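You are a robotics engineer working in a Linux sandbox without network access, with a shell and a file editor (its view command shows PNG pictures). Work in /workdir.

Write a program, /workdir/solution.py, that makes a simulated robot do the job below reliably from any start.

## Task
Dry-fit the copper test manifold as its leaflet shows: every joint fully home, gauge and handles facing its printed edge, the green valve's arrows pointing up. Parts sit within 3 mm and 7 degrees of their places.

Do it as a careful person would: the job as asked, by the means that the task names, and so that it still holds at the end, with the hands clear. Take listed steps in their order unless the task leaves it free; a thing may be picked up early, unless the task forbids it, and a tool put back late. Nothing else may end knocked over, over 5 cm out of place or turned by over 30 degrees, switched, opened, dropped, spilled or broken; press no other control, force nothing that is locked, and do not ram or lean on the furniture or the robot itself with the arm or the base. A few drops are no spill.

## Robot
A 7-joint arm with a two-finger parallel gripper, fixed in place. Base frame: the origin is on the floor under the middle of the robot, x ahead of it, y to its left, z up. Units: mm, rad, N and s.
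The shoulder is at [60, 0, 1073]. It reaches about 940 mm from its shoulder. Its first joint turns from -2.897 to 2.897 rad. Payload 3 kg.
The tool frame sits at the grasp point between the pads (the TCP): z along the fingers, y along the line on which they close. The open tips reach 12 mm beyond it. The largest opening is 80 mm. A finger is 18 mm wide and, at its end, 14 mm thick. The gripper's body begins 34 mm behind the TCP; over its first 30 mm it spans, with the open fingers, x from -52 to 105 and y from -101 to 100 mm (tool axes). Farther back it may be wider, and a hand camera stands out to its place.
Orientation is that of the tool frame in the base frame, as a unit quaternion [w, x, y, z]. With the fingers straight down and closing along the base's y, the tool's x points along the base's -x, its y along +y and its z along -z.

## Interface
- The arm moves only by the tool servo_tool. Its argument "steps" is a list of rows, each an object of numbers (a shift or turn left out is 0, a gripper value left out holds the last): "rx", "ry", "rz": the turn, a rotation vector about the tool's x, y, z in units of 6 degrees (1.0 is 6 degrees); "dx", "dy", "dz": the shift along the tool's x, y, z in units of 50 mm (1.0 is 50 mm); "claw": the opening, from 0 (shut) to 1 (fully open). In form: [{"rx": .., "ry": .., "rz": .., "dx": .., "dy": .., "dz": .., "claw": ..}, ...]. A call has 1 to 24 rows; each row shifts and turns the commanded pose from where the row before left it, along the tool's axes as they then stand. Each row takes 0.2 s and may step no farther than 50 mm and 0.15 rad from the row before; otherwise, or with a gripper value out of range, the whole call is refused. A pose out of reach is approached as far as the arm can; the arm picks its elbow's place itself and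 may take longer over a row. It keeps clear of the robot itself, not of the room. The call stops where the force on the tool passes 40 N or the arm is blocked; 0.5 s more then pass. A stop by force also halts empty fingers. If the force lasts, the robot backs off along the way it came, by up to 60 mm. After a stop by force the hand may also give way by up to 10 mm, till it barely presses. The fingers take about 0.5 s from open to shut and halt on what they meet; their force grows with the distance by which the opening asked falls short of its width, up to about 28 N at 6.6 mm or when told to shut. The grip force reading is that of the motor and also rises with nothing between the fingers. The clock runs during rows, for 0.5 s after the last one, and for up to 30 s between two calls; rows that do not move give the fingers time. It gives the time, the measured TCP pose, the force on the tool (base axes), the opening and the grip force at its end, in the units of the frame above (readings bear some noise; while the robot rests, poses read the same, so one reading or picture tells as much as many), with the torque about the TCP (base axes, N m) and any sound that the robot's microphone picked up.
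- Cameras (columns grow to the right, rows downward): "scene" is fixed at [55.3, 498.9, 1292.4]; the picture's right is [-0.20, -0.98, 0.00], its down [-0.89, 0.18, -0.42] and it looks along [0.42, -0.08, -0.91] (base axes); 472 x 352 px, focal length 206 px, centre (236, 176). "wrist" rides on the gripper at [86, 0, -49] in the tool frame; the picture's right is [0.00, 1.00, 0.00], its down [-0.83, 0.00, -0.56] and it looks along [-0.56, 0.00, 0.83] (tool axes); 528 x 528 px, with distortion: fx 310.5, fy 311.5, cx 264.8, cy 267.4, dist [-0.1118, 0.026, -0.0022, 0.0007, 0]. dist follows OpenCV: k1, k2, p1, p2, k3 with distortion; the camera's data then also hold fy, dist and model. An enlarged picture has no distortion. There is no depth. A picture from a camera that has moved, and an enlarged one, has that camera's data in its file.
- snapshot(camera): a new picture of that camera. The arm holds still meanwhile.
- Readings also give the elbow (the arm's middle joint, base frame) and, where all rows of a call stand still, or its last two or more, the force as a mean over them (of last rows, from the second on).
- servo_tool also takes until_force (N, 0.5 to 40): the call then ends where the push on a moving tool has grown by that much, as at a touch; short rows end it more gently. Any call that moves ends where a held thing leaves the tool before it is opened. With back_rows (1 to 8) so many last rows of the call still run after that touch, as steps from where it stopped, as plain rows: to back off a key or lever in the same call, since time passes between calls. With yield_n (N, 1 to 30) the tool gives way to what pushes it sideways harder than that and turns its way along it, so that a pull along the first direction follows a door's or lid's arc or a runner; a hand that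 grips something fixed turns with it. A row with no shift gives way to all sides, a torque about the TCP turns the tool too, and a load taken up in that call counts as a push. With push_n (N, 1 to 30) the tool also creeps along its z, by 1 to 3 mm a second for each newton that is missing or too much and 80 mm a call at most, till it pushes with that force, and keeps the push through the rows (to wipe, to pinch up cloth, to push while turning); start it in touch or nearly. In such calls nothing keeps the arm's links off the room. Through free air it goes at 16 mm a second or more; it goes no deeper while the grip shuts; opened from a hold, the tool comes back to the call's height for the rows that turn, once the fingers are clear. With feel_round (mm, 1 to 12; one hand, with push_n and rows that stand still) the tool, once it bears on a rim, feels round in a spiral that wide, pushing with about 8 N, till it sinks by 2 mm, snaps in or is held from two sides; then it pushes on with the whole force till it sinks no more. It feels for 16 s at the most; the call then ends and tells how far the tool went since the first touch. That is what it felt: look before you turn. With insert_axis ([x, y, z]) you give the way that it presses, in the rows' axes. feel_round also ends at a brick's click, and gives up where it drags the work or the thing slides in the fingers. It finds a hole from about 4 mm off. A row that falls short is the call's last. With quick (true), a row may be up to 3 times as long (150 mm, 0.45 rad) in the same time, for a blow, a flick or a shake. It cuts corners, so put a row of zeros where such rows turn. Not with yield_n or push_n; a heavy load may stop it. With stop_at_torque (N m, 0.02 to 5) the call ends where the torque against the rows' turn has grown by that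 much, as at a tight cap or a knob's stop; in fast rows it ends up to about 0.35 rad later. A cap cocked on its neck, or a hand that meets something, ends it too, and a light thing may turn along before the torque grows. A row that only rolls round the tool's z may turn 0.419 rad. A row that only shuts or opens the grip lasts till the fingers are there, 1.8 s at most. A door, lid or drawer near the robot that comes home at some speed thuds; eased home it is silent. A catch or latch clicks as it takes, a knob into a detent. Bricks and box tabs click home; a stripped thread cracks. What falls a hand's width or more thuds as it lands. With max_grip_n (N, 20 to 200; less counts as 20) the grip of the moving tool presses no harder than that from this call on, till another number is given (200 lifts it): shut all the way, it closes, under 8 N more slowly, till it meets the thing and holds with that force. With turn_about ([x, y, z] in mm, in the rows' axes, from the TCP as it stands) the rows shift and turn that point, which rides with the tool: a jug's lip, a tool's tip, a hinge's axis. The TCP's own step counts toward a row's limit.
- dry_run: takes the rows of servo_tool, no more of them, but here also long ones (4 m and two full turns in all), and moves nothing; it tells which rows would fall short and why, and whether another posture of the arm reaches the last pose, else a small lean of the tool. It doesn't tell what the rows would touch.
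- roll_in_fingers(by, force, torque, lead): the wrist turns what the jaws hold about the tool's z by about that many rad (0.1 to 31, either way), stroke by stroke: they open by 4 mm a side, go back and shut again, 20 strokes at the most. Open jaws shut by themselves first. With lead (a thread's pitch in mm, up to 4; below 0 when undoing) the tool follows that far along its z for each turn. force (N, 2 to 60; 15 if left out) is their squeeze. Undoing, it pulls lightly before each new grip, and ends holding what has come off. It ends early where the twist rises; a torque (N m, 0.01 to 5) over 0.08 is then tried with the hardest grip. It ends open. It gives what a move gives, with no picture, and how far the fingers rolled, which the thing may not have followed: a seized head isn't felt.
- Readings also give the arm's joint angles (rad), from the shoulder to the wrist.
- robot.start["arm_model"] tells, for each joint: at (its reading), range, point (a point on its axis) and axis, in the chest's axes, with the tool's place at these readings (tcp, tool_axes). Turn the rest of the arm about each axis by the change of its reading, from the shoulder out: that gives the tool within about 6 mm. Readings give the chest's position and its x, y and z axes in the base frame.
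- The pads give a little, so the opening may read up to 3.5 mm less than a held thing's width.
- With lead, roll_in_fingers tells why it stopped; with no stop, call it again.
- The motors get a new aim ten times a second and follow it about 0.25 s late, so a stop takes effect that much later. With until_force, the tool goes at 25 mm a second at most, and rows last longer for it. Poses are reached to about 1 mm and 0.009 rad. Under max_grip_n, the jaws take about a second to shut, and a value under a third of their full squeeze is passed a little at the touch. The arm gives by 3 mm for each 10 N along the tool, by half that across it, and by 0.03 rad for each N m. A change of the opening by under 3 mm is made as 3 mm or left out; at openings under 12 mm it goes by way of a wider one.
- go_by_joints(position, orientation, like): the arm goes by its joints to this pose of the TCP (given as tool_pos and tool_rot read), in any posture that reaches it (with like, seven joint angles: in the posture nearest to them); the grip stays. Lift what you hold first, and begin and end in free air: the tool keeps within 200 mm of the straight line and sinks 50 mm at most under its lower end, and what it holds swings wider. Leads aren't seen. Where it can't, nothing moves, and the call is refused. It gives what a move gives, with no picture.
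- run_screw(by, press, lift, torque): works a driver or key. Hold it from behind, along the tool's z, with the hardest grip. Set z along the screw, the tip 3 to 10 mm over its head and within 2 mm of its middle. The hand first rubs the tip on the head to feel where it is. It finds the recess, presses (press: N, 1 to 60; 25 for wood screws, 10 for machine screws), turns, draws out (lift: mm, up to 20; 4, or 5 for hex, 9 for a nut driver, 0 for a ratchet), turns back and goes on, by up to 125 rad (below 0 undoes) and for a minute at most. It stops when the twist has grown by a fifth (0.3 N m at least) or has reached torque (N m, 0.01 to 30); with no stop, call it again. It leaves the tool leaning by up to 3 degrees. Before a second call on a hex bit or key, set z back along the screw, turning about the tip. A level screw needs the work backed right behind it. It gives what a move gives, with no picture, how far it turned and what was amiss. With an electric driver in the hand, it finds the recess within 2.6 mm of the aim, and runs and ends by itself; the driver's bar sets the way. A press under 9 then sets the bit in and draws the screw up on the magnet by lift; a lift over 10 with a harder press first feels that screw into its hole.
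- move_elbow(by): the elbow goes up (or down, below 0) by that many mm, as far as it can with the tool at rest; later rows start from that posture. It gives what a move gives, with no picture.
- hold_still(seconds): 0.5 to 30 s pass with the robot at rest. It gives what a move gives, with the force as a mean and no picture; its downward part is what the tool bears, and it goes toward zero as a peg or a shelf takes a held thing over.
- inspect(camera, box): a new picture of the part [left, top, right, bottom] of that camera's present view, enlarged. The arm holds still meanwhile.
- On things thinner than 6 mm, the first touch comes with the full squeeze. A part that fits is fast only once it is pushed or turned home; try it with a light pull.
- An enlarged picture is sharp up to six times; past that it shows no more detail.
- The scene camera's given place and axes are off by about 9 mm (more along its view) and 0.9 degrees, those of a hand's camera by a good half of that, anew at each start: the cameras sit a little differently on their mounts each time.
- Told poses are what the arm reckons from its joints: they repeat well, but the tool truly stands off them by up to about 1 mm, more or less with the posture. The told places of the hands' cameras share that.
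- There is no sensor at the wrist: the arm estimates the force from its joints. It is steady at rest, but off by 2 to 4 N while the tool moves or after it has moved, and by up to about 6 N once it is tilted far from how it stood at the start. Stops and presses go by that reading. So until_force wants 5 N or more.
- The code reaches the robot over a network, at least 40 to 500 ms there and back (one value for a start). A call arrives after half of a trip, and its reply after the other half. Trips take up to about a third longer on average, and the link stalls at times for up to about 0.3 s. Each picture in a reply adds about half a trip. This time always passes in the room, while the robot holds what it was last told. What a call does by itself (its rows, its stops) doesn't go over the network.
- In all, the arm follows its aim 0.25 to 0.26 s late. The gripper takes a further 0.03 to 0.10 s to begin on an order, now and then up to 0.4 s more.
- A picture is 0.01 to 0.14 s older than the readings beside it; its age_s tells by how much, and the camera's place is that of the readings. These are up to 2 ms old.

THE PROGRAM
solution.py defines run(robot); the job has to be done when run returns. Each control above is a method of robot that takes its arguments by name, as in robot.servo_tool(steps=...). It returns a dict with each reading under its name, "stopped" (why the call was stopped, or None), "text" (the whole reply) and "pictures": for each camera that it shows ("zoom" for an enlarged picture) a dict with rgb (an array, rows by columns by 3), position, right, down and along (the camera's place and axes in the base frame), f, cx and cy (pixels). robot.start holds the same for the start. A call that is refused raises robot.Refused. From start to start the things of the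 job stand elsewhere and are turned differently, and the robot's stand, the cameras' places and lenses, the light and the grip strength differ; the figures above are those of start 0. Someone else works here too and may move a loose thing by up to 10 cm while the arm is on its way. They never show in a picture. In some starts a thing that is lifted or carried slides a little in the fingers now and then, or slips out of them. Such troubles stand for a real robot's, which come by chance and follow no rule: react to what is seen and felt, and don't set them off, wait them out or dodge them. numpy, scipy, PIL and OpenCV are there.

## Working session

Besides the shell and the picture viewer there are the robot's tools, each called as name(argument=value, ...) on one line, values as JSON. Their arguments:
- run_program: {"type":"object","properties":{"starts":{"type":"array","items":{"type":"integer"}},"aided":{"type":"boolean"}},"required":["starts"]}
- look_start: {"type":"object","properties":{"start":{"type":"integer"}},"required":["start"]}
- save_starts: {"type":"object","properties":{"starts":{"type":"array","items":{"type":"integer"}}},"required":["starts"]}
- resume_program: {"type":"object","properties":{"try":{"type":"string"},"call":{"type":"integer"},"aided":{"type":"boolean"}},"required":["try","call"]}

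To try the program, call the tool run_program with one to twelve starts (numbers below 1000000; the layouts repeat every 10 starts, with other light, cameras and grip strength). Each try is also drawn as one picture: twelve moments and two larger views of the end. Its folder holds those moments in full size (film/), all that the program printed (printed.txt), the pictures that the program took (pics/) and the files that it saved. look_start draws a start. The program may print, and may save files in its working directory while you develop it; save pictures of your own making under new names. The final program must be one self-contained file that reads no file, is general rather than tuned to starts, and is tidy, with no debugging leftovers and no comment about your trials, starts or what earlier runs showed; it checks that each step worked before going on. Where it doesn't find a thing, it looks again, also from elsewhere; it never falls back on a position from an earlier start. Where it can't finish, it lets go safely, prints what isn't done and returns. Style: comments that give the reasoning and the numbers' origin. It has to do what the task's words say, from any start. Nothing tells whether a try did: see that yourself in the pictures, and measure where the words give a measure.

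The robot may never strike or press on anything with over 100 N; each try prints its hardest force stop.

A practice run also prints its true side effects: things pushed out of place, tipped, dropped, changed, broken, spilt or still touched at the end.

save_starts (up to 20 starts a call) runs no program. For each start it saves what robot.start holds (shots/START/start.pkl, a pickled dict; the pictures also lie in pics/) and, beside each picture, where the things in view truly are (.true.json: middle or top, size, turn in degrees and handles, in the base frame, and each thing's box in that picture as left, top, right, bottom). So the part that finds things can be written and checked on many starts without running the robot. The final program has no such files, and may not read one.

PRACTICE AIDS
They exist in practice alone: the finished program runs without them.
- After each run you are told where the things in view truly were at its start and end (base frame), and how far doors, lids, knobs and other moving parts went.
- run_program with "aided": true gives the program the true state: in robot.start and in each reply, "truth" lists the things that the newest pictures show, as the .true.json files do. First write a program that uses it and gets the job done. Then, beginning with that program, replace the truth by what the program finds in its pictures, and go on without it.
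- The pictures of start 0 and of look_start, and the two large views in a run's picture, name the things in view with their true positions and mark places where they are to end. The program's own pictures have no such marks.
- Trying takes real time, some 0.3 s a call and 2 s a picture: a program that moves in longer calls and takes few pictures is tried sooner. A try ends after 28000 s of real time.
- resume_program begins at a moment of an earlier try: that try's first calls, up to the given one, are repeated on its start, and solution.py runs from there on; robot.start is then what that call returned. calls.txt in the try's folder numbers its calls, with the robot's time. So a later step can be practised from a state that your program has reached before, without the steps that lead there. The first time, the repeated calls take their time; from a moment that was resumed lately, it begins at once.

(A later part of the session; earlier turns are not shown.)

```bash
cd /workdir; cat src/g_plan.py
```

```text
# ----------------------------------------------------------------------------- planning

PALM_SHAPE = Shape(PALM)
PALM_POINTS = PALM_SHAPE.skin(11)
FINGER_POINTS = Shape(fingers(2)).skin(4.5)
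PLAY = 13.0         # how much wider than a part the fingers open to go round it
LIFT = 46.0         # a part goes straight up and down by so much, out of a cup or onto a joint
STAND_OFF = 70.0    # from so far back along the fingers, the hand camera looks straight at a part


def hand_points(opening):
    """Points on the fingers at one opening or several."""
    return FINGER_POINTS + np.multiply.outer(np.asarray(opening) / 2 - 1, np.sign(FINGER_POINTS[:, 1:2]) * Y)


class Grips:
    """All ways to hold one kind of part: tool poses in its frame, with widths, openings and costs."""

    def __init__(self, kind):
        columns = zip(*(self.on_site(kind, site) for site in kind.sites))
        self.poses, self.widths, self.costs = (np.concatenate(column) for column in columns)
        self.openings = np.minimum(self.widths + PLAY, 80)
        self.levers = kind.heft * np.cross(apply(inverse(self.poses), kind.balance[None])[:, 0], Y)

    @staticmethod
    def on_site(kind, site):
        length, axis = np.linalg.norm(site.b - site.a), unit(site.b - site.a)
        if site.across is None:
            closings = rot(np.outer(np.arange(1 if kind.spins else 16) * np.pi / 8, axis)) @ frame_along(axis)[:, 0]
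        else:
            closings = [site.across, -site.across]
        stops = site.a + np.outer(np.linspace(-3, length + 3, int(min(length, 60) / 4.5) + 3), axis)
        poses, costs = [], []
        for y in closings:
            for z in rot(np.outer(np.arange(32) * np.pi / 16, y)) @ frame_along(y)[:, 0]:
                # Only a part that may have to be turned over is ever held from below.
                if z[2] > 0.2 and kind is not CHECK:
                    continue
                # Stopping short of the middle lets the tips clear the bench beside a lying part.
                aside = z - (z @ axis) * axis
                for short in (0, 3, 5.6, 8.2) if np.linalg.norm(aside) > 0.5 else (0,):
                    poses.append(pose(np.column_stack([np.cross(y, z), y, z]), stops - short * unit(aside)))
                    costs.append(np.full(len(stops), site.cost + 0.04 * short))
        poses, costs = np.concatenate(poses), np.concatenate(costs)

        # The pads span x from -8.3 to 8.3 and z from -5.6 to 10.1; their outer millimetre doesn't count.
        spine = apply(inverse(poses), np.linspace(site.a, site.b, int(length) + 1))
        touch = ((np.abs(spine[..., 0]) < 7.4) & (np.abs(spine[..., 2] - 2.25) < 6.9)).sum(1)
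        poses, costs = poses[touch >= 6], (costs + 1.2 * ramp(touch, 14, 0))[touch >= 6]

        # Neither the closing fingers nor the palm may meet any other bit of the part.
        skin, free = kind.shape.skin(3), []
        for chunk in np.array_split(inverse(poses), len(poses) // 400 + 1):
            points = apply(chunk, skin)
            x, y, z = np.abs(points[..., 0]), np.abs(points[..., 1]), points[..., 2]
            outer = (site.width + PLAY) / 2 + np.where(z < -8, 29, 17)
            swept = (x < np.where(z < -8, 12.5, 10.5)) & (z < 13.5) & (y > site.width / 2 + 0.5) & (y < outer)
            swept[z < -28] |= PALM_SHAPE.gap(points[z < -28].T) < 4
            free.append(~swept.any(1))
        free = np.concatenate(free)
        return poses[free], np.full(free.sum(), float(site.width)), costs[free]


grips_of = lru_cache(None)(Grips)


def equivalents(kind, flips=True):
    """The turns that leave a part as it was."""
    spins = pose(rot(np.outer(np.arange(24 if kind.spins else 1) * np.pi / 12, Z)))
    return np.concatenate([spins @ flip for flip in kind.same[:2 if flips else 1]])


class Move:
    """A way to take a part to a goal: the grip (the tool's pose in the part's frame), the part's
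    pose as it's taken and as it's put, and what that costs."""

    def __init__(self, part, grips, index, source, goal, cost):
        self.part, self.source, self.goal, self.cost = part, source, goal, cost
        self.grip, self.width, self.opening = grips.poses[index], grips.widths[index], grips.openings[index]


class Planner:
    """Chooses grips, viewpoints and ways that keep the arm clear of what the scene holds."""

    def __init__(self, chain):
        self.chain, self.bench = chain, -np.inf
        self.refused = []       # tool poses that the arm turned out not to reach

    def slack(self, poses, points, things):
        """The room (mm) to spare at each tool pose, for the palm and for these points on the
        fingers and their load. The palm's points are coarser and it swings more, so it needs more."""
        tips, palm = apply(poses, points), apply(poses, PALM_POINTS)
        return np.min([np.minimum(gap(tips, things) - 1, tips[..., 2] - self.bench).min(1),
                       0.7 * (np.minimum(gap(palm, things, 30) - 3, palm[..., 2] - self.bench).min(1) - 4)], 0)

    def links_clear(self, postures, things):
        """Whether wrist and forearm, taken as balls, keep off the things and off the robot's column."""
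        _, points, axes = self.chain.forward(postures)
        wrist, fore = points[:, 5], unit(points[:, 3] - points[:, 5])
        balls = np.stack([wrist, wrist + 65 * axes[:, 5], wrist - 65 * axes[:, 5], points[:, 6] - 120 * axes[:, 6]]
                         + [wrist + along * fore for along in (80, 160, 240)], 1)
        room = np.minimum(gap(balls, things, 75), balls[..., 2] - self.bench)
        column = np.clip(balls, self.chain.shoulder - 1e3 * Z, self.chain.shoulder + 80 * Z)
        return (room.min(1) > 62) & (np.linalg.norm(balls - column, axis=2)[:, :4].min(1) > 215)

    def reach_costs(self, poses, things):
        """Little where the arm reaches a pose at ease, infinite where it can't."""
        postures, room = self.chain.postures(poses)
        fine = (room > 0.08) & self.links_clear(postures, things)
        for T in self.refused:
            fine &= np.abs(poses - T)[:, :3].dot([150, 150, 150, 1]).max(1) > 50
        return np.where(fine, 1.5 * ramp(room, 0.5, 0) ** 2, np.inf)

    def visit_costs(self, poses, openings, things):
        """The cost of bringing the open hand to each pose along its fingers, if it can also rise
        from there with a load and back out."""
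        costs = np.zeros(len(poses))
        for back, up, weight in ((0, 0, 1.5), (1, 0, 0.5), (0, 1, 0), (1 / 3, 0, 0), (2 / 3, 0, 0), (0, 0.5, 0), (1, 1, 0)):
            live = np.flatnonzero(np.isfinite(costs))
            if len(live):
                moved = shifted(poses[live] @ pose(p=-back * STAND_OFF * Z), up * LIFT * Z)
                slack = self.slack(moved, hand_points(openings[live]), things)
                costs[live] += np.where(slack > 4.5 * back + up, weight * np.exp(-np.abs(slack) / 3.5), np.inf)
        live = np.flatnonzero(np.isfinite(costs))
        if len(live):
            both = np.concatenate([poses[live], poses[live] @ pose(p=-STAND_OFF * Z)])
            costs[live] += self.reach_costs(both, things).reshape(2, -1).max(0)
        return costs

    def lean_costs(self, grips, places, weight):
        """For each grip and place of the part, a cost for the hand's lean, and for the lever by
        which the part's weight swivels it between the pads (the wheel valve creeps at 15 mm).
        It's infinite if the hand would lie flat or reach into the bench, as its corners tell."""
        up = np.einsum('pj,gjk->gpk', places[:, 2], grips.poses)
        corners = np.vstack([box.corners for box in PALM[:4]])
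        lowest = np.min([up[..., :3] @ corner for corner in corners], 0) - 4
        lowest = np.minimum(lowest, 12 * up[..., 2] - 9 * np.abs(up[..., 0])) + up[..., 3]
        lean = np.arccos(np.clip(-up[..., 2], -1, 1))
        moment = np.einsum('gpk,gk->gp', up[..., :3], grips.levers)
        return np.where((lean < 1.65) & (lowest > self.bench), weight * ((lean / 0.8) ** 2 + (moment / 14) ** 2), np.inf)

    def plan(self, part, things, goals=None, fees=0.0, weight=1.0, limit=9.0):
        """The cheapest Move that takes the part to one of the goals (each with its fee), or None;
        without goals, the cheapest way to take hold of it. Each grip's costs at both ends begin
        as lower bounds. The most promising are worked out in full, till a finished grip is near
        enough to the best bound; the longer that takes, the less it asks."""
        grips = grips_of(part.kind)
        ends = [part.pose @ equivalents(part.kind)] + ([] if goals is None else [goals])
        costs = [self.lean_costs(grips, places, w) + fee for places, w, fee in zip(ends, (0.5, weight), (0, fees))]
        known = [np.isinf(cost) for cost in costs]

        def totals(costs):
            return grips.costs + sum(cost.min(1) for cost in costs)

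        for enough in count(0.2, 0.1):
            sure = [np.where(done, cost, np.inf) for cost, done in zip(costs, known)]
            best, least = totals(sure).argmin(), totals(sure).min()
            if least < min(totals(costs).min() + enough, limit):
                places = [end[cost[best].argmin()] for end, cost in zip(ends, sure)]
                return Move(part, grips, best, places[0], places[-1], least)
            if totals(costs).min() >= limit:
                return None
            for places, cost, done in zip(ends, costs, known):
                # What each grip would cost with each place, if its other end is at its best. A
                # little chance spreads the work over different grips.
                hope = np.where(done, np.inf, cost + (totals(costs) - np.minimum(cost.min(1), 1e3))[:, None]).ravel()
                order = np.flatnonzero(hope < min(least, limit))
                order = order[np.argsort(hope[order] + enough * RANDOM.random(len(order)))[:120]]
                g, p = np.unravel_index(order, cost.shape)
                cost[g, p] += self.visit_costs(places[p] @ grips.poses[g], grips.openings[g], things)
                done[g, p] = True

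    def place(self, held, opening, things, goals, fees):
        """The goal that is cheapest for a part already in the hand, or None."""
        tools = goals @ inverse(held.pose)
        costs = fees + angle_between(tools[:, :3, 2], -Z) ** 2
        costs += self.visit_costs(tools, np.full(len(tools), opening), things)
        return goals[costs.argmin()] if np.isfinite(costs.min()) else None

    def viewpoints(self, camera, target, distances, pitches, things, lowest=0.0):
        """Tool poses from which the camera looks at the target, the directions of those looks,
        and their costs."""
        radial = heading(target - self.chain.shoulder)
        tilt = np.arcsin(camera.in_tool[2, 2])      # how far it looks down when the fingers do
        poses, costs = [], []
        for turn in np.arange(12) * np.pi / 6:
            for pitch in np.radians(pitches):
                R = downward(radial + turn, tilt - pitch)
                for k, distance in enumerate(distances):
                    eye = target - distance * R @ camera.in_tool[:3, 2]
                    poses.append(pose(R, eye - R @ camera.in_tool[:3, 3]))
                    costs.append(0.4 * k)
        poses, costs = np.array(poses), np.array(costs)
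        fine = (self.slack(poses, hand_points(80), things) > 18) & (poses[:, 2, 3] > lowest)
        poses, costs = poses[fine], costs[fine]
        if len(poses):
            costs = costs + self.reach_costs(poses, things)
        poses, costs = poses[np.isfinite(costs)], costs[np.isfinite(costs)]
        return poses, poses[:, :3, :3] @ camera.in_tool[:3, 2], costs

    def climb(self, T, height, points, things):
        """Clear legs from a pose up to a height, or None. A hand that leans in under something
        has to back out first."""
        need, back = min(self.slack(T[None], points, things)[0] - 2, 0), -STAND_OFF * T[:3, 2]
        for way in (0 * back, back, back * (X + Y), 2 * back):
            legs = [line(T, shifted(T, way)), line(shifted(T, way), self.raised(shifted(T, way), height))]
            if all(self.slack(leg, points, things).min() > need for leg in legs):
                return legs

    def ways(self, start, goal, points, things, ceiling):
        """Ways from start to goal that are clear for the hand and its load, the lowest first: up,
        across and down, each leg as a list of poses."""
        ends = self.slack(np.array([start, goal]), points, things)
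        direct = self.chain.arc(start, goal)
        if self.slack(direct, points, things).min() > (12 if len(direct) > 3 else min(ends.min() - 1, 12)):
            yield [direct]
        low = max(start[2, 3], goal[2, 3])
        for height in np.arange(low, max(ceiling, low + 1), 22):
            up, down = (self.climb(T, height, points, things) for T in (start, goal))
            if up and down:
                across = self.chain.arc(up[-1][-1], down[-1][-1])
                if self.slack(across, points, things).min() > 12:
                    yield up + [across] + backward(down)

    def routes(self, posture, start, goal, onward, points, things, ceiling):
        """Of the lowest few ways, those that the arm can follow from a posture, and on to the pose
        `onward`; each with the posture in which it ends."""
        for _, legs in zip(range(4), self.ways(start, goal, points, things, ceiling)):
            postures = self.chain.follow(posture, np.concatenate(legs + [line(goal, onward)]))
            if postures is not None and self.links_clear(postures[1:], things).all():
                room = self.chain.room(postures)
                if room.min() > min(0.05, room[0] - 0.01):
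                    yield legs, postures[-1]

    def raised(self, T, height):
        """The pose lifted to a height; at the edge of the arm's reach it's also drawn inward."""
        out = (T[:3, 3] - self.chain.shoulder) * [1, 1, 0]
        lift = max(height - T[2, 3], 0)
        inward = np.clip(np.linalg.norm(out) - 700, 0, 0.6 * max(lift - 80, 0))
        return shifted(T, lift * Z - inward * unit(out))

    def perch(self, T, height):
        """An easy, upright pose at a height, about over the given one."""
        azimuth, radius, _, _, _, roll = self.chain.polar(T)
        roll = np.clip(roll, 0.6 - self.chain.high[6], -0.6 - self.chain.low[6])
        return self.chain.cartesian(np.array([[azimuth, np.clip(radius, 420, 640), height, 0, 0, roll]]))[0]
```

```bash
cd /workdir; cat src/h_arm.py; cat dev/cover.py; cat dev/v.py
```

```text
# ----------------------------------------------------------------------------- moving

class Mishap(Exception):
    """A step went otherwise than planned; the job looks afresh and tries again."""


class Dropped(Mishap):
    """The fingers are empty when they shouldn't be."""


class Arm:
    """The robot's calls, with a check of each reply."""

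    def __init__(self, robot):
        self.robot, self.now = robot, robot.start
        self.chain = Chain(robot.start)
        self.planner = Planner(self.chain)
        self.lens = robot.start['pictures']['wrist']
        self.camera = Camera(inverse(self.tool) @ told_pose(self.lens))
        self.held = None    # the part between the fingers, posed in the tool's frame
        self.ceiling = self.chain.shoulder[2]       # a height at which the hand clears everything

    @property
    def tool(self):
        w, x, y, z = self.now['tool_rot']
        return pose(Rotation.from_quat([x, y, z, w]).as_matrix(), self.now['tool_pos'])

    @property
    def opening(self):
        return self.now['grip_width']

    @property
    def loose_opening(self):
        """The opening that frees what the fingers are shut on."""
        return min(self.opening + PLAY, 80)

    @property
    def load(self):
        """The held part in the base frame."""
        return Thing(self.held.kind, self.tool @ self.held.pose)

    def call(self, control, **arguments):
        before = self.opening
        try:
            self.now = control(**arguments)
        except self.robot.Refused as refusal:
            raise Mishap(f'the robot refused a move ({refusal})') from None
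        trace(self, arguments)  # dev
        if self.held and (self.opening < min(before - 7, 6) or 'left the tool' in self.now['text']):
            raise Dropped(f'the {self.held.kind.name} slipped out of the fingers')

    def servo(self, rows, **options):
        self.call(self.robot.servo_tool, steps=rows, **options)

    def feel(self, path, force):
        """Goes along a path till the push has grown by the force; True if it has."""
        rows = rows_along(path)
        for first in range(0, len(rows), 24):
            self.servo(rows[first:first + 24], **({'until_force': force} if force else {}))
            if self.now['stopped']:
                return True
            if 'out of reach' in self.now['text']:
                self.planner.refused.append(path[-1])
                raise Mishap('the arm fell short of a pose')
        return False

    def land(self, goal, force, pitch, early):
        """Goes to a pose by touch; True if it got to within `early` of it. The force reading jumps
        by a few newtons as the arm starts, so a stop before that has to come twice to count."""
        for _ in range(2):
            self.feel(line(self.tool, goal, pitch), force)
            if np.linalg.norm((self.tool - goal)[:3, 3]) < early:
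                return True
            log('  early', (self.tool - goal)[:3, 3], self.now['force'], self.now['stopped'])  # dev
        return False

    def glide(self, path):
        """Goes along a path that should be free."""
        if self.feel(path, None):
            raise Mishap(f"the arm was stopped on its way ({self.now['stopped']})")

    def shift(self, by):
        self.glide(line(self.tool, shifted(self.tool, by)))

    def settle(self, goal):
        """Takes out what is left between the tool and a pose close by."""
        self.glide(line(self.tool, goal, 12))

    def open(self, width):
        self.held = None
        self.servo([{'claw': min(width / 80, 1.0)}, {}])

    def shut(self):
        self.servo([{'claw': 0.0}, {}, {}, {}])

    def outline(self):
        """Points on the fingers and on what they hold."""
        points = hand_points(self.opening)
        return points if self.held is None else np.vstack([points, self.held.skin(5)])

    def go(self, goal, things, then=None):
        """Takes the tool to a goal by the lowest clear way, in a posture from which it can go on
        to the pose `then`. Rows let the elbow drift toward the joints' ends; where that would
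        cramp the arm, it goes high over everything by its joints, into a fresh posture."""
        planner, start, now = self.planner, self.tool, self.now['joint angles']
        then, points = goal if then is None else then, self.outline()
        ceiling = self.ceiling + (self.held.kind.height if self.held else 0)
        (best,), (room,) = self.chain.postures(then[None])
        cramped = None
        for legs, posture in planner.routes(now, start, goal, then, points, things, ceiling):
            if self.held or (self.chain.room(posture) > min(room - 0.1, 0.25) and abs(posture[2]) < max(0.9, abs(best[2]) + 0.2)):
                return self.travel(legs)
            cramped = cramped or legs
        # The way down is found backward from the best posture at its end, so it leads to that.
        before = self.chain.follow(best, line(then, goal)) if room > 0 else None
        if before is not None:
            up, down = (next(planner.routes(posture, T, *[planner.perch(T, ceiling)] * 2, points, things, ceiling), None)
                        for posture, T in ((now, start), (before[-1], goal)))
            if up and down:
                self.travel(up[0])
                self.swing(down[0][-1][-1], down[1])
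                return self.travel(backward(down[0]))
        if cramped:
            return self.travel(cramped)
        planner.refused.append(then)
        raise Mishap('no clear way was found for the hand')

    def swing(self, goal, posture):
        """Goes to a pose high up by the joints."""
        x, y, z, w = Rotation.from_matrix(goal[:3, :3]).as_quat().tolist()
        self.call(self.robot.go_by_joints, position=goal[:3, 3].tolist(), orientation=[w, x, y, z], like=posture.tolist())

    def travel(self, legs):
        """One call for each leg, since the arm cuts the corners within a call."""
        for leg in legs:
            if np.abs(leg[-1] - self.tool)[:3].dot([100, 100, 100, 1]).max() > 1.5:
                self.glide(np.concatenate([self.tool[None], leg[1:]]))

    def picture(self, point=None, radius=None):
        """The hand camera's whole view, or the part of it within a radius of a point."""
        if point is None:
            return self.camera.take(self.robot.snapshot(camera='wrist')['pictures']['wrist'], self.opening)
        return self.picture_of(point[None], radius)

    def picture_of(self, points, margin):
        """An enlarged picture that shows these points, with a margin (mm) round each."""
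        local = apply(inverse(self.tool @ self.camera.in_tool @ self.camera.error), points)
        size, scale = len(self.lens['rgb']), self.lens['f'] / np.maximum(local[:, 2:], 40)
        low, high = (np.clip((self.lens['cx'], self.lens['cy']) + edge((local[:, :2] + side * margin) * scale, 0), 0, size)
                     for edge, side in ((np.min, -1), (np.max, 1)))
        half = max((high - low).max() / 2, size / 12)     # it's sharp up to six times
        middle = np.clip((low + high) / 2, half, size - half)
        box = [int(round(edge)) for edge in (*(middle - half), *(middle + half))]
        return self.camera.take(self.robot.inspect(camera='wrist', box=box)['pictures']['zoom'], self.opening)
# kinematic mock: random placements of one part, with the assembly built up to its slot
import sys; sys.path.insert(0,'/workdir/dev')
import dlib
from dlib import *
from scipy.spatial import ConvexHull
cv2.setNumThreads(1)
dlib.log=lambda *a:None; dlib.trace=lambda *a:None
class Mock:
    class Refused(Exception): pass
    def __init__(s,start): s.start=start; s.ch=Chain(start); s.q=np.array(start['joint angles']); s.T=s.ch.forward(s.q[None])[0][0]; s.w=80.; s.width=0; s.n=0
    def reply(s,text=''):
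        x,y,z,w=Rotation.from_matrix(s.T[:3,:3]).as_quat(); s.n+=1
        return {'tool_pos':s.T[:3,3].copy(),'tool_rot':[w,x,y,z],'grip_width':s.w,'joint angles':s.q,'stopped':None,'text':text,'force':[0,0,0],'t':0}
    def servo_tool(s,steps,**k):
        for r in steps:
            if 'claw' in r: s.w=max(r['claw']*80,s.width)
            T=s.T@pose(rot(np.radians(6)*np.array([r.get(a,0) for a in('rx','ry','rz')])),50*np.array([r.get(a,0) for a in('dx','dy','dz')]))
            q=s.ch.follow(s.q,[T,T])
            if q is None: return s.reply('out of reach')
            s.q,s.T=q[-1],T
        return s.reply()
    def go_by_joints(s,position,orientation,like):
        w,x,y,z=orientation; s.T=pose(Rotation.from_quat([x,y,z,w]).as_matrix(),position); s.q=np.array(like); return s.reply()
def rests(kind):
    P=kind.shape.skin(3); h=ConvexHull(P); out=[]
    for eq,sx in zip(h.equations,h.simplices):
        n=eq[:3]; d=-(eq[3]+n@kind.balance); foot=kind.balance+d*n
        F=P[P@n+eq[3]>-0.4]
        R=frame_along(-n).T; Q=(F-foot)@R.T
        try: ok=(ConvexHull(Q[:,:2]).equations[:,2]<-0.3).all()
        except Exception: ok=False
        if ok and not any(angle_between(n,m)<0.2 for m,_ in out): out.append((n,R))
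    return [R for _,R in out]
def rest_for(kind,mode,rng):
    if mode=='stand': return kind.standing
    if mode=='upside': return rot(X*np.pi)
    if kind is WHEEL: return [rot(X*0.17)@rot(Y*np.pi/2),rot(X*np.pi/2)][int(rng.random()<0.2)]
    if kind is COCK: return [rot(X*-0.25)@rot(Y*np.pi/2),rot(X*np.pi/2)][int(rng.random()<0.2)]
    if kind is GAUGE: return rot(X*np.pi/2*rng.choice([-1,1]))
    if kind is TAIL: return rot(X*np.radians(84))
    if kind is SILENCER: return rot(X*np.radians(99))
    return rot(X*np.pi/2)
def trial(seed,kind,mode):
    rng=np.random.default_rng(seed); s=10+seed%10
    rb=Mock(pickle.load(open(f'/workdir/shots/{s}/start.pkl','rb'))); job=Job(rb); arm=job.arm
    Mp,f,l,pl=pickle.load(open(f'/workdir/dev/scene{s}.pkl','rb')); sc=job.scene=Scene(Thing(MANIFOLD,Mp)); sc.places=pl[(sc.local(pl)[:,1]>-240)&(sc.local(pl)[:,1]<100)&(sc.local(pl)[:,0]<420)]
    sc.furniture=[Thing(KINDS[n],T) for n,T in f]; job.planner.bench=sc.bench; arm.ceiling=sc.bench+340
    slots=[x for x in SLOTS if x.kind is kind]; slot=slots[rng.integers(len(slots))]
    R=rot(Z*rng.uniform(-np.pi,np.pi))@rest_for(kind,mode,rng)
    while True:
        p=apply(Mp,(rng.uniform(-470,460),rng.uniform(-245,130),0)); T=pose(R,p-R@kind.shape.centre)
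        T[2,3]+=sc.bench-apply(T,kind.shape.skin(3))[:,2].min(); part=Thing(kind,T)
        if gap(part.skin(3),sc.things()).min()>1.5: break
    sc.loose=[part]; arm.now=rb.reply(); arm.shift(Z*60); story=[sc.local(part.centre).round()[:2].astype(int).tolist()]
    for x in SLOTS[:SLOTS.index(slot)]:
        if len(sc.fitted)==0 and job.in_the_way(None) is part: story.append('early'); break
        sc.fitted[x]=Thing(x.kind,Mp@x.pose)
    fails=0
    for k in range(7):
        try:
            if arm.held:
                job.put_down=lambda goal:(job.carry(goal,LIFT),arm.settle(goal@inverse(arm.held.pose)),sc.loose.append(arm.load),setattr(rb,'width',0),job.withdraw()); job.unload()
            part=sc.loose[0]
            job.arm.picture=lambda *a:None
            job.tour(part.centre,2,(240,320),(38,52,70),70,part)
            early='early' in story[-1:] 
            _,mv,d=job.plan_move(part,SLOTS[0] if early and kind is not SHORT else slot,job.things(part))
            if mv is None: story.append('NONE'); fails+=1; 
            if mv is None and fails>1: return False,story
            if mv is None: continue
            story.append(('F' if d else 'a')+f'{mv.cost:.1f}/{mv.width:.0f}/'+'-'.join(str(round(np.degrees(angle_between((T @ mv.grip)[:3, 2], -Z)))) for T in (mv.source, mv.goal)))
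            goal=mv.source@mv.grip; arm.go(goal@pose(p=-STAND_OFF*Z),job.things(),then=goal); arm.open(mv.opening); arm.settle(goal); rb.width=mv.width; arm.shut(); sc.forget(part); arm.held=Thing(kind,inverse(mv.grip))
            arm.shift(Z*LIFT); job.carry(mv.goal,LIFT); arm.settle(mv.goal@mv.grip); rb.width=0
            if d: sc.fitted[slot]=arm.load; job.withdraw(); job.stand_clear(); return True,story
            sc.loose.append(arm.load); job.withdraw()
            if early: sc.fitted={x:Thing(x.kind,Mp@x.pose) for x in SLOTS[:SLOTS.index(slot)]}
        except (Mishap,Lost) as e:
            story.append('!'+str(e)[:22])
            if slot in sc.fitted: return True,story
    return False,story
if __name__=='__main__':
    n0,n1=map(int,sys.argv[1:3])
    for spec in sys.argv[3:]:
        name,mode=spec.split(':'); kind=[k for k in PARTS if name in k.name][0]; t=time.time(); ok=0; moves=0
        for seed in range(n0,n1):
            good,story=trial(seed,kind,mode); ok+=good; m=sum(isinstance(x,str) and x[0] in 'Fa' for x in story); moves+=m
            if not good or m>2 or any(isinstance(x,str) and x[0] in '!N' for x in story): print('  ',seed,good,*story,flush=True)
        print(spec,ok,'of',n1-n0,'moves',moves,round(time.time()-t),'s',flush=True)
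import sys; sys.path.insert(0,'/workdir/dev')
from cover import *
import cover
og=Arm.go
def show(self,tag,q,start,goal,then,points,things,ceiling):
    pl=self.planner; out=[]
    for _,legs in zip(range(4),pl.ways(start,goal,points,things,ceiling)):
        path=np.concatenate(legs+[line(goal,then)]); P=self.chain.follow(q,path)
        if P is None:
            n=max([k for k in range(1,len(path)) if self.chain.follow(q,path[:k]) is not None],default=0); out.append(f'stuck{n}/{[len(l) for l in legs]} {self.chain.follow(q,path[:n])[-1] if n else ""}')
        else: out.append(f'{pl.links_clear(P[1:],things).all()} {self.chain.room(P).min():.2f} {self.chain.room(P)[0]:.2f}')
    print('   ',tag,out[:2])
def go(self,goal,things,then=None):
    try: return og(self,goal,things,then)
    except Mishap as e:
        pl,start,points=self.planner,self.tool,self.outline(); then=goal if then is None else then; q=self.now['joint angles']
        ceiling=self.ceiling+(self.held.kind.height if self.held else 0)
        print(' FAIL held',bool(self.held),'start',self.chain.polar(start),'goal',self.chain.polar(goal),'q',q)
        show(self,'dir',q,start,goal,then,points,things,ceiling)
        p=pl.perch(start,ceiling); show(self,'up',q,start,p,p,points,things,ceiling)
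        b,room=self.chain.postures(then[None]); bf=self.chain.follow(b[0],line(then,goal)); print('    best',b,room,bf is not None)
        if bf is not None: p=pl.perch(goal,ceiling); show(self,'down',bf[-1],goal,p,p,points,things,ceiling)
        raise Lost('x') if 0 else e
Arm.go=go
for seed,k in ((1,COCK),(9,COCK),(0,CHECK),(3,CHECK),(3,BEND),(6,GAUGE)): print(seed,k.name,trial(seed,k,'lie'))
```

```bash
cd /workdir; cat src/i_job.py
```

```text
# ----------------------------------------------------------------------------- the job

HOVER = 13.0        # a part waits so far over its joint; the camera then still sees the rim below it
ASIDE = 130.0       # a part put down keeps so far from the sockets, out of the hand's way there
SURE = 0.5          # a find that matches worse may be a tool or a picture, and isn't touched
# A fitted part is put right from half of the 3 mm and 7 degrees that are allowed.
TOO_HIGH, TOO_TURNED = 1.5, np.radians(3.5)


class Lost(Exception):
    """The job can't go on."""


class Job:
    def __init__(self, robot):
        self.arm = Arm(robot)
        self.planner, self.scene = self.arm.planner, None
        self.sound = set()      # the slots whose parts were right when last looked at

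    def things(self, *without):
        return self.scene.things(*without) if self.scene else []

    # ---- looking

    def tour(self, target, number, distances, pitches, radius=None, subject=None, lowest=0.0):
        """Pictures of a target from so many directions, as different as the arm can make them
        and, if there is a subject, with as little as possible in front of it."""
        arm, things = self.arm, self.things()
        poses, looks, costs = self.planner.viewpoints(arm.camera, target, distances, pitches, things, lowest)
        costs += 0.3 * RANDOM.random(len(costs))    # so that looking again isn't looking the same way
        if subject is not None:
            probes = apply(subject.pose, subject.kind.probes[:16])
            near = [t for t in self.things(subject) if t.distance(target) < 200]
            for i, eye in enumerate(apply(poses, arm.camera.in_tool[None, :3, 3])[:, 0]):
                hidden = [t.kind.shape.hides(apply(inverse(t.pose), eye), apply(inverse(t.pose), probes), 3) for t in near]
                costs[i] += 2.5 * np.any(hidden, 0).mean()
        views = []
        while len(views) < number and np.isfinite(costs).any():
            swing = np.abs(arm.chain.roll(poses) - arm.chain.roll(arm.tool))
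            best = np.argmin(costs + 0.12 * swing)
            try:
                arm.go(poses[best], things)
            except Mishap as mishap:
                log('view', mishap)  # dev
                costs[best] = np.inf
                continue
            views.append(arm.picture(None if radius is None else target, radius))
            costs += 3 * ramp(angle_between(looks, looks[best]), 1.1, 0)
        return views

    def overview(self, target, number):
        """Whole pictures from above everything on the bench."""
        return self.tour(target, number, (400, 460), (55, 68, 82), lowest=self.scene.bench + 295)

    def get_bearings(self):
        """Finds the manifold, calibrates the camera on it and surveys the bench."""
        arm, shoulder = self.arm, self.arm.chain.shoulder
        arm.shift(Z * max(arm.ceiling - 30 - arm.tool[2, 3], 1))
        pads = []
        for opening, box in ((24, [165, 320, 365, 520]), (80, [90, 178, 440, 528])):
            arm.open(opening)
            pads.append(arm.camera.take(arm.robot.inspect(camera='wrist', box=box)['pictures']['zoom'], arm.opening))
        views, manifold = [], None
        for azimuths in ((60, 22, -16), (-55, 3, 41, 100), (-95, 140)):
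            for azimuth in np.radians(azimuths):
                place = shoulder + rot(Z * azimuth) @ (430, 0, 10)
                arm.go(pose(downward(azimuth, -0.15), place), [])
                views.append(arm.picture())
            arm.camera.cast = arm.camera.cast + bench_tint(views)
            manifold = find_manifold(views)
            if manifold:
                break
        else:
            raise Lost('the manifold was not found')
        scene = self.scene = Scene(manifold)
        self.planner.bench = scene.bench
        for x in (400, 190, -30, -240, -440):
            views += self.overview(apply(manifold.pose, (x, -30, 30)), 3)
        arm.camera.cast = arm.camera.cast + bench_tint(views)
        scene.manifold = calibrate(arm.camera, manifold, views, pads)
        self.planner.bench, arm.ceiling = scene.bench, scene.bench + 340
        scene.find_furniture(views)
        scene.review(views, apply(scene.manifold.pose, (-40, -40, 55)), (1100, 560, 100))
        scene.map_bench(views)
        report(self)  # dev

    def search_near(self, point):
        """Looks over the bench round a point for parts that have been moved or have fallen."""
        middle = np.append(point[:2], self.scene.bench + 30)
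        found = self.scene.review(self.overview(middle, 4), middle + 40 * Z, (520, 520, 130))
        log('search_near', [(t.kind.name, self.scene.local(t.centre).round(), round(t.merit, 2)) for t in found])  # dev

    def search_all(self, kind):
        """Looks over the bench again, bit by bit and from closer by, till a part of this kind shows."""
        scene = self.scene
        scene.loose = [part for part in scene.loose if part.merit > SURE]
        for x, y in [(x, 20) for x in (-100, 130, -330, 350, -530)] + [(x, -170) for x in (-420, -140, 140, 400)] + [(560, 0)]:
            middle = apply(scene.manifold.pose, (x, y, 35))
            views = self.tour(middle, 4, (300, 380), (45, 65, 85))
            found = scene.review(views, middle + 70 * Z, (360, 420, 200))
            log('search_all', x, y, [(t.kind.name, self.scene.local(t.centre).round(), round(t.merit, 2)) for t in found])  # dev
            if any(part.kind is kind and part.merit > SURE for part in found):
                return
        raise Lost(f'no {kind.name} can be found')

    def examine(self, part):
        """Looks closely at a part and its neighbours. Gives the part as it's found afresh, and
        the views; it may also turn out to be another kind, or to be gone."""
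        scene, middle = self.scene, part.centre
        views = self.tour(middle, 2, (240, 320), (38, 52, 70), 70 + part.kind.shape.reach, part)
        scene.loose.remove(part)
        found = scene.review(views, middle, (150, 150, 70 + 2 * part.kind.shape.reach))
        log('examine', part.kind.name, scene.local(middle).round(), [(t.kind.name, scene.local(t.centre).round(), round(t.merit, 2), t.note, tr(t)) for t in found])  # dev
        same = [t for t in found if t.kind is part.kind and t.merit > SURE]
        if not same:
            self.search_near(middle)
            raise Mishap(f'the {part.kind.name} is not where it was seen')
        part = min(same, key=lambda t: np.linalg.norm(t.centre - middle))
        if part.kind is CHECK and arrow_vote(part, views, self.things(part)) < 0:
            part.pose = part.pose @ CHECK.flip(X)
        return part, views

    # ---- choosing

    def slot_pose(self, slot):
        return self.scene.manifold.pose @ slot.pose

    def spots(self, part, things):
        """A few free places on the bench, near the part and out of the way, with a fee for each."""
        places = self.scene.places[self.scene.off_row(self.scene.places) > ASIDE]
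        free = np.minimum(gap(places + 18 * Z, things, 100), 100)
        radius = np.linalg.norm((places - self.arm.chain.shoulder)[:, :2], axis=1)
        fees = (100 - free) / 40 + np.linalg.norm(places - part.centre, axis=1) / 500 + np.abs(radius - 560) / 400
        fees[free < part.kind.shape.reach + 8] = np.inf
        chosen = []
        while len(chosen) < 5 and np.isfinite(fees).any():
            chosen.append((places[fees.argmin()], fees.min()))
            fees[np.linalg.norm(places - chosen[-1][0], axis=1) < 90] = np.inf
        return chosen

    def resting_places(self, part, things, rests):
        """Poses in which the part rests on a free spot, turned like one of the rests, and their
        fees. A lying part is easiest to raise if its top points to the robot's left."""
        spots, shape, goals, fees = self.spots(part, things), part.kind.shape, [], []
        for rest in rests:
            foot = np.append((rest @ shape.centre)[:2], (shape.skin(3) @ rest[2]).min())
            for turn in rot(np.outer(np.arange(12) * np.pi / 6, Z)):
                for place, fee in spots:
                    goals.append(pose(turn @ rest, place - turn @ foot))
                    left = unit(np.cross(Z, place - self.arm.chain.shoulder))
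                    fees.append(fee - 3 * left @ turn @ rest[:, 2])
        if not goals:
            raise Lost('there is no free spot on the bench')
        return np.array(goals), fees - np.min(fees)

    def plan_aside(self, part, things, rests):
        return self.planner.plan(part, things, *self.resting_places(part, things, rests), weight=0.5)

    def plan_move(self, part, slot, things, look_ahead=True):
        """The Move that takes the part into the slot, if it's the right kind and one grip serves
        both ends at ease; else one that puts it where it can be gripped better, standing if it can
        be. Gives the cost to the end, the Move (or None) and whether that goes into the slot."""
        kind, options = part.kind, [(20.0, None, False)]

        def best():
            return min(options, key=lambda option: option[0])

        if kind is slot.kind:
            if move := self.planner.plan(part, things, self.slot_pose(slot) @ equivalents(kind, flips=kind is BEND)):
                options.append((move.cost, move, True))
        # Putting a part down and taking it again counts as 2.
        if best()[0] > 4 and (move := self.plan_aside(part, things, [kind.standing])):
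            options.append((move.cost + 2, move, False))
        for rests in ([part.pose[:3, :3]], kind.lying) if look_ahead else ():
            if best()[0] > 6 and (move := self.plan_aside(part, things, rests)):
                after = self.plan_move(Thing(kind, move.goal), slot, things, look_ahead=False)[0]
                options.append((move.cost + 2 + min(after, 9 + 2 * RANDOM.random()), move, False))
        return best()

    def access(self, part, things):
        """What it costs to take hold of a part; 5 stands for all that's worse."""
        move = self.planner.plan(part, things, limit=5)
        return move.cost if move else 5

    def choose(self, kind):
        """Of the loose parts of a kind, one that matched well, is easy to take and near the sockets."""
        def rank(part):
            return min(self.scene.off_row(part.centre) / 70, 3) + 30 * max(0.65 - part.merit, 0)

        parts = sorted((part for part in self.scene.loose if part.kind is kind), key=rank)
        best, least = parts[0], np.inf
        for part in parts if len(parts) > 1 else []:
            if rank(part) < least and (cost := rank(part) + self.access(part, self.things(part))) < least:
                best, least = part, cost
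        return best

    def in_the_way(self, chosen):
        """A part that lies where a slot is, or that the hand would no longer get at with ease once
        the slots before its own are filled."""
        empty = [slot for slot in SLOTS if slot not in self.scene.fitted]
        for part in self.scene.loose:
            own = max((i for i, slot in enumerate(empty) if slot.kind is part.kind), default=len(empty))
            ghosts = [Thing(slot.kind, self.slot_pose(slot)) for slot in empty[:own]]
            away = gap(part.skin(6), ghosts, 120).min()
            if part is chosen or part.merit < SURE or away > 120:
                continue
            later = self.access(part, self.things(part, chosen) + ghosts)
            if away < 4 or (later > 1.8 and later > self.access(part, self.things(part)) + 1):
                return part

    def blocker(self, part):
        """The loose part that keeps the hand from this one."""
        near = sorted((t for t in self.scene.loose if t is not part and t.merit > SURE and t.distance(part.centre) < 130),
                      key=lambda t: t.distance(part.centre))
        free = [t for t in near[:4] if self.planner.plan(t, self.things(t))]
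        if not free or not self.planner.plan(part, self.things(part, *near)):
            raise Mishap(f'the hand cannot get at the {part.kind.name}')
        return next((t for t in free if self.planner.plan(part, self.things(part, t))), free[0])

    # ---- handling

    def grasp(self, move, views):
        """Closes the fingers on the part, after a last look from just before it."""
        arm, scene, part = self.arm, self.scene, move.part
        goal = move.source @ move.grip
        arm.go(goal @ pose(p=-STAND_OFF * Z), self.things(), then=goal)
        view = arm.picture(part.centre, part.kind.shape.reach + 15)
        seen = polish(Thing(part.kind, move.source), views + [view], self.things(part), FREE, (1.5, 0.7))
        in_sight, right = scene.shows(part, [view])
        alone = polish(seen, [view], self.things(part), FREE / 10, (0.7,))
        log('pick', (seen.centre - part.centre), seen.merit, alone.merit, in_sight, right, tr(seen))  # dev
        if in_sight > 0.3 and (alone.merit < 0.35 or right < 0.4):
            raise Mishap(f'the {part.kind.name} has been moved')
        goal = seen.pose @ move.grip
        arm.open(move.opening)
        arm.settle(goal @ pose(p=-32 * Z))
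        if not arm.land(goal, 8, 5, early=3):
            self.withdraw()
            raise Mishap(f'the fingers met something on the way to the {part.kind.name}')
        arm.shut()
        log('grip', arm.opening, move.width, (inverse(goal) @ arm.tool)[:3, 3])  # dev
        # The pads give, so the opening reads up to 3.5 mm less; a hexagon may be held by its flats.
        if not -5.5 < arm.opening - move.width < 2.5:
            arm.open(max(move.opening, arm.loose_opening))
            self.withdraw()
            raise Mishap(f'the fingers did not close on the {part.kind.name} as planned')
        scene.forget(part)
        arm.held = Thing(part.kind, inverse(arm.tool) @ seen.pose)
        arm.held.pose[1, 3] = inverse(move.grip)[1, 3]      # the pads have centred it

    def withdraw(self):
        """Lets go, and backs off along the fingers."""
        arm = self.arm
        if arm.held:
            arm.open(arm.loose_opening)
        arm.glide(line(arm.tool, arm.tool @ pose(p=-STAND_OFF * Z), 12))
        arm.open(80)

    def check_load(self, *more):
        """Measures how the part sits in the hand, in a picture that also shows these points."""
        arm = self.arm
        load = arm.load
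        points = np.vstack([apply(load.pose, load.kind.probes), arm.tool[:3, 3], *more])
        view = arm.picture_of(points, 12)
        arm.held = in_hand(arm.held, view)
        log('   ', tr(arm.load))  # dev
        return view

    def carry(self, goal, height):
        """Carries the load to so high over a pose of the part."""
        grip = inverse(self.arm.held.pose)
        self.arm.go(shifted(goal, Z * height) @ grip, self.things(), then=goal @ grip)

    def put_down(self, goal):
        """Sets the load down on the bench, by touch."""
        arm = self.arm
        self.carry(goal, LIFT)
        self.check_load()
        tool = goal @ inverse(arm.held.pose)
        if self.planner.slack(tool[None], hand_points(arm.loose_opening), self.things())[0] < -1.5:
            # It has slid in the fingers, so it goes down as it hangs.
            tool = shifted(arm.tool, Z * (self.scene.bench - arm.load.skin(3)[:, 2].min()))
        arm.settle(shifted(tool, Z * (10 if arm.held.merit > SURE else 30)))
        arm.land(shifted(tool, -Z * 12), 5, 1.5, early=14.5)
        log('put', (arm.tool - tool)[:3, 3])  # dev
        self.scene.loose.append(arm.load)
        self.withdraw()

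    def unload(self):
        """Gets the hand free after a mishap: the load goes down standing, or as it hangs, or else
        with the fingers straight down, where it may tip over as they open."""
        arm, things = self.arm, self.things()
        for rest in (arm.held.kind.standing, arm.load.pose[:3, :3], downward(0) @ arm.held.pose[:3, :3]):
            goals, fees = self.resting_places(arm.load, things, [rest])
            # The fingertips may reach a little lower than the part does.
            goals, fees = np.concatenate([goals, shifted(goals, 5 * Z)]), np.concatenate([fees, fees + 5])
            goal = self.planner.place(arm.held, arm.loose_opening, things, goals, fees)
            if goal is not None:
                return self.put_down(goal)
        raise Lost(f'the {arm.held.kind.name} cannot be put down')

    def joint_pose(self, slot, goal, view):
        """The goal moved onto the joint as the view shows it; a stack may lean a little."""
        if not slot.below:
            plate = polish(self.scene.manifold, [view], [self.arm.load], [1, 1, 1e-3, 1e-5, 1e-5, 1e-5], (1.5, 0.7),
                           close_to=goal[:3, 3])
            return shifted(goal, (plate.pose - self.scene.manifold.pose)[:3, 3])
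        mouths = []
        for below in slot.below:
            part = self.scene.fitted[below]
            seen = polish(part, [view], self.things(part) + [self.arm.load], [1.5, 1.5, 1e-3, 0.005, 0.005, 0.02], (2, 1, 0.5))
            mouths.append(apply(seen.pose, Z * (part.kind.height - JOINT / 2)))
            log('joint', (seen.centre - part.centre)[:2], seen.merit, self.scene.local(mouths[-1])[:2])  # dev
        turn = np.eye(3)
        if len(mouths) == 2:
            turn = rot(Z * wrap(heading(mouths[1] - mouths[0]) - heading(self.scene.manifold.pose[:3, 0])))
        return pose(turn @ goal[:3, :3], np.append(np.mean(mouths, 0)[:2], goal[2, 3]))

    def line_up(self, slot, nominal):
        """Holds the load just over its joint, by sight. Gives the pose in which it's home."""
        arm = self.arm
        for _ in range(3):
            view = self.check_load(apply(nominal, [(x, 0, 0) for x in slot.joints]))
            if arm.held.merit < 0.4:
                raise Mishap(f'the {slot.kind.name} has turned in the fingers')
            goal = self.joint_pose(slot, nominal, view)
            tool = goal @ inverse(arm.held.pose)
            if self.planner.slack(tool[None], hand_points(arm.loose_opening), self.things())[0] < -2.5:
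                raise Mishap(f'the {slot.kind.name} has slid too far in the fingers')
            hover = shifted(tool, Z * (JOINT + HOVER))
            off = np.abs(hover - arm.tool)[:3].dot([30, 30, 30, 1]).max()
            arm.settle(hover)
            if off < 5:
                break
        return goal

    def push_home(self, goal):
        """Lowers the load into its joint by touch. Gives how far it stays above the goal."""
        arm = self.arm

        def proud():
            return arm.load.pose[2, 3] - goal[2, 3]

        arm.feel(line(arm.tool, shifted(arm.tool, -Z * (proud() + 3)), 2), 7)
        log('touch', proud(), arm.now['force'])  # dev
        if proud() > JOINT - 6:
            arm.servo([{}, {}], push_n=12, feel_round=5, insert_axis=(-Z @ arm.tool[:3, :3]).tolist())
            log('round', proud(), (arm.load.pose - goal)[:2, 3], arm.now['stopped'])  # dev
        if 0.8 < proud() < JOINT - 4:
            arm.feel(line(arm.tool, shifted(arm.tool, -Z * (proud() + 7)), 1), 16)
            log('push', proud(), arm.now['force'], (arm.load.pose - goal)[:2, 3])  # dev
        return proud()

    def insert(self, slot, nominal):
        """Carries the load over its joint, lines it up and pushes it home."""
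        arm = self.arm
        self.carry(nominal, LIFT)
        for _ in range(3):
            goal = self.line_up(slot, nominal)
            arm.shift(-Z * (HOVER - 4))
            # Half way in, it's safe to let go; whether it's fully home is then seen from the side.
            if self.push_home(goal) < JOINT / 2:
                self.scene.fitted[slot] = Thing(slot.kind, goal)
                return self.withdraw()
            arm.shift(Z * max(goal[2, 3] + JOINT + HOVER - arm.load.pose[2, 3], 1))
        raise Mishap(f'{slot.name} would not go home')

    # ---- checking

    def measure(self, slot):
        """Looks at a fitted part from the side, where its height shows. Gives how far it stands
        above its place, how far it's turned, and the views."""
        scene, part = self.scene, self.scene.fitted[slot]
        views = self.tour(part.centre, 2, (230, 320), (25, 40), part.kind.shape.reach + 25, part)
        seen = on_joint(part, views, self.things(part))
        _, right = scene.shows(seen, views, instead_of=part)
        fault = inverse(self.slot_pose(slot)) @ seen.pose
        turn = 0.0 if part.kind.spins or part.kind is BEND else heading(fault[:3, 0])
        log('verify', slot.name, fault[:3, 3], np.degrees(fault[:2, 2]), np.degrees(turn), seen.merit, right, tr(seen), tr(Thing(seen.kind, self.slot_pose(slot))))  # dev
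        if seen.merit < 0.4 or right < 0.4:
            scene.forget(part)
            self.search_near(part.centre)
            raise Mishap(f'{slot.name} is not in its joint')
        scene.fitted[slot] = seen
        if part.kind is CHECK and arrow_vote(seen, views, self.things(seen)) < 0:
            scene.forget(seen)
            scene.loose.append(seen)
            raise Mishap("the check valve's arrows point down")
        return fault[2, 3], turn, views

    def reseat(self, slot, high, turn, views):
        """Takes hold of a fitted part where it is, turns it back and pushes it down."""
        arm, part = self.arm, self.scene.fitted[slot]
        move = self.planner.plan(part, self.things(part))
        if move is None:
            raise Mishap(f'the hand cannot get at {slot.name}')
        self.grasp(move, views)
        try:
            axis = pose(p=part.centre * Z + part.pose[:3, 3] * (X + Y))
            turns = pose(rot(np.outer(np.linspace(0, -turn, int(abs(turn) / 0.03) + 2), Z)))
            path = axis @ turns @ inverse(axis) @ arm.tool
            free = np.logical_and.accumulate(self.planner.slack(path, hand_points(arm.loose_opening), self.things()) > -1)
            if free.sum() > 1:
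                arm.feel(path[free], 12)
            arm.feel(line(arm.tool, shifted(arm.tool, -Z * (high + 7)), 1), 20 if high > TOO_HIGH else 7)
        finally:
            self.scene.fitted[slot] = arm.load
            self.withdraw()

    def make_sure(self, slot):
        """Checks a fitted part and puts it right. True if it didn't have to be touched."""
        self.sound.discard(slot)
        for attempt in range(4):
            high, turn, views = self.measure(slot)
            if high < TOO_HIGH and abs(turn) < TOO_TURNED:
                self.sound.add(slot)
                return attempt == 0
            self.reseat(slot, high, turn, views)
        raise Mishap(f'{slot.name} stays out of place')

    # ---- the steps

    def advance(self, slot):
        """One move of one part toward filling the slot."""
        if not any(part.kind is slot.kind and part.merit > SURE for part in self.scene.loose):
            self.search_all(slot.kind)
        part = self.choose(slot.kind)
        part, views = self.examine(self.in_the_way(part) or part)
        _, move, direct = self.plan_move(part, slot, self.things(part))
        if move is None:
            part, views = self.examine(self.blocker(part))
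            _, move, direct = self.plan_move(part, slot, self.things(part))
        if move is None:
            raise Mishap(f'the hand cannot get at the {part.kind.name}')
        log('move', direct, move.cost, move.width, inverse(move.grip)[:3, 3].round(), 'lean', [round(np.degrees(angle_between((T @ move.grip)[:3, 2], -Z))) for T in (move.source, move.goal)])  # dev
        self.grasp(move, views)
        self.arm.shift(Z * LIFT)
        if direct:
            self.insert(slot, move.goal)
        else:
            self.put_down(move.goal)

    def fill(self, slot):
        """Works at a slot till its part is in and checked. True if nothing had to be touched."""
        arm, untouched = self.arm, True
        for _ in range(16):
            try:
                if arm.held:
                    self.unload()
                if slot in self.scene.fitted:
                    return self.make_sure(slot) and untouched
                self.advance(slot)
            except Dropped as mishap:
                log('MISHAP', mishap)  # dev
                where = arm.load.centre
                arm.open(80)
                self.search_near(where)
            except Mishap as mishap:
                log('MISHAP', mishap)  # dev
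            untouched = False
        raise Lost(f'{slot.name} could not be fitted')

    def build(self):
        for slot in SLOTS:
            log('=====', slot.name, self.arm.now['t'])  # dev
            self.fill(slot)
        # Later work may have turned a handle or lifted a joint. The top parts' heights tell of all
        # the joints below them.
        telling = [s for s in SLOTS if not s.kind.spins or all(s not in other.below for other in SLOTS)]
        for _ in range(3):
            log('===== inspection', self.arm.now['t'])  # dev
            if all([self.fill(slot) for slot in SLOTS if slot in telling or slot not in self.scene.fitted]):
                return

    def stand_clear(self):
        """Leaves the hand empty, high over the bench."""
        arm = self.arm
        if arm.held:
            try:
                self.unload()
            except (Mishap, Lost):
                # Straight down, till something bears the load.
                arm.feel(line(arm.tool, shifted(arm.tool, Z * (self.scene.bench - arm.tool[2, 3])), 2), 6)
                self.withdraw()
        arm.go(self.planner.perch(arm.tool, arm.ceiling), self.things())


def run(robot):
    job = Job(robot)
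    for step in (lambda: (job.get_bearings(), job.build()), job.stand_clear):
        try:
            step()
        except (Mishap, Lost) as trouble:
            print(f'Stopped, since {trouble}.')
    undone = [slot.name for slot in SLOTS if slot not in job.sound]
    print('Not done: ' + ', '.join(undone) + '.' if undone else 'The manifold is dry-fitted and checked.')
    finish(job)  # dev
```

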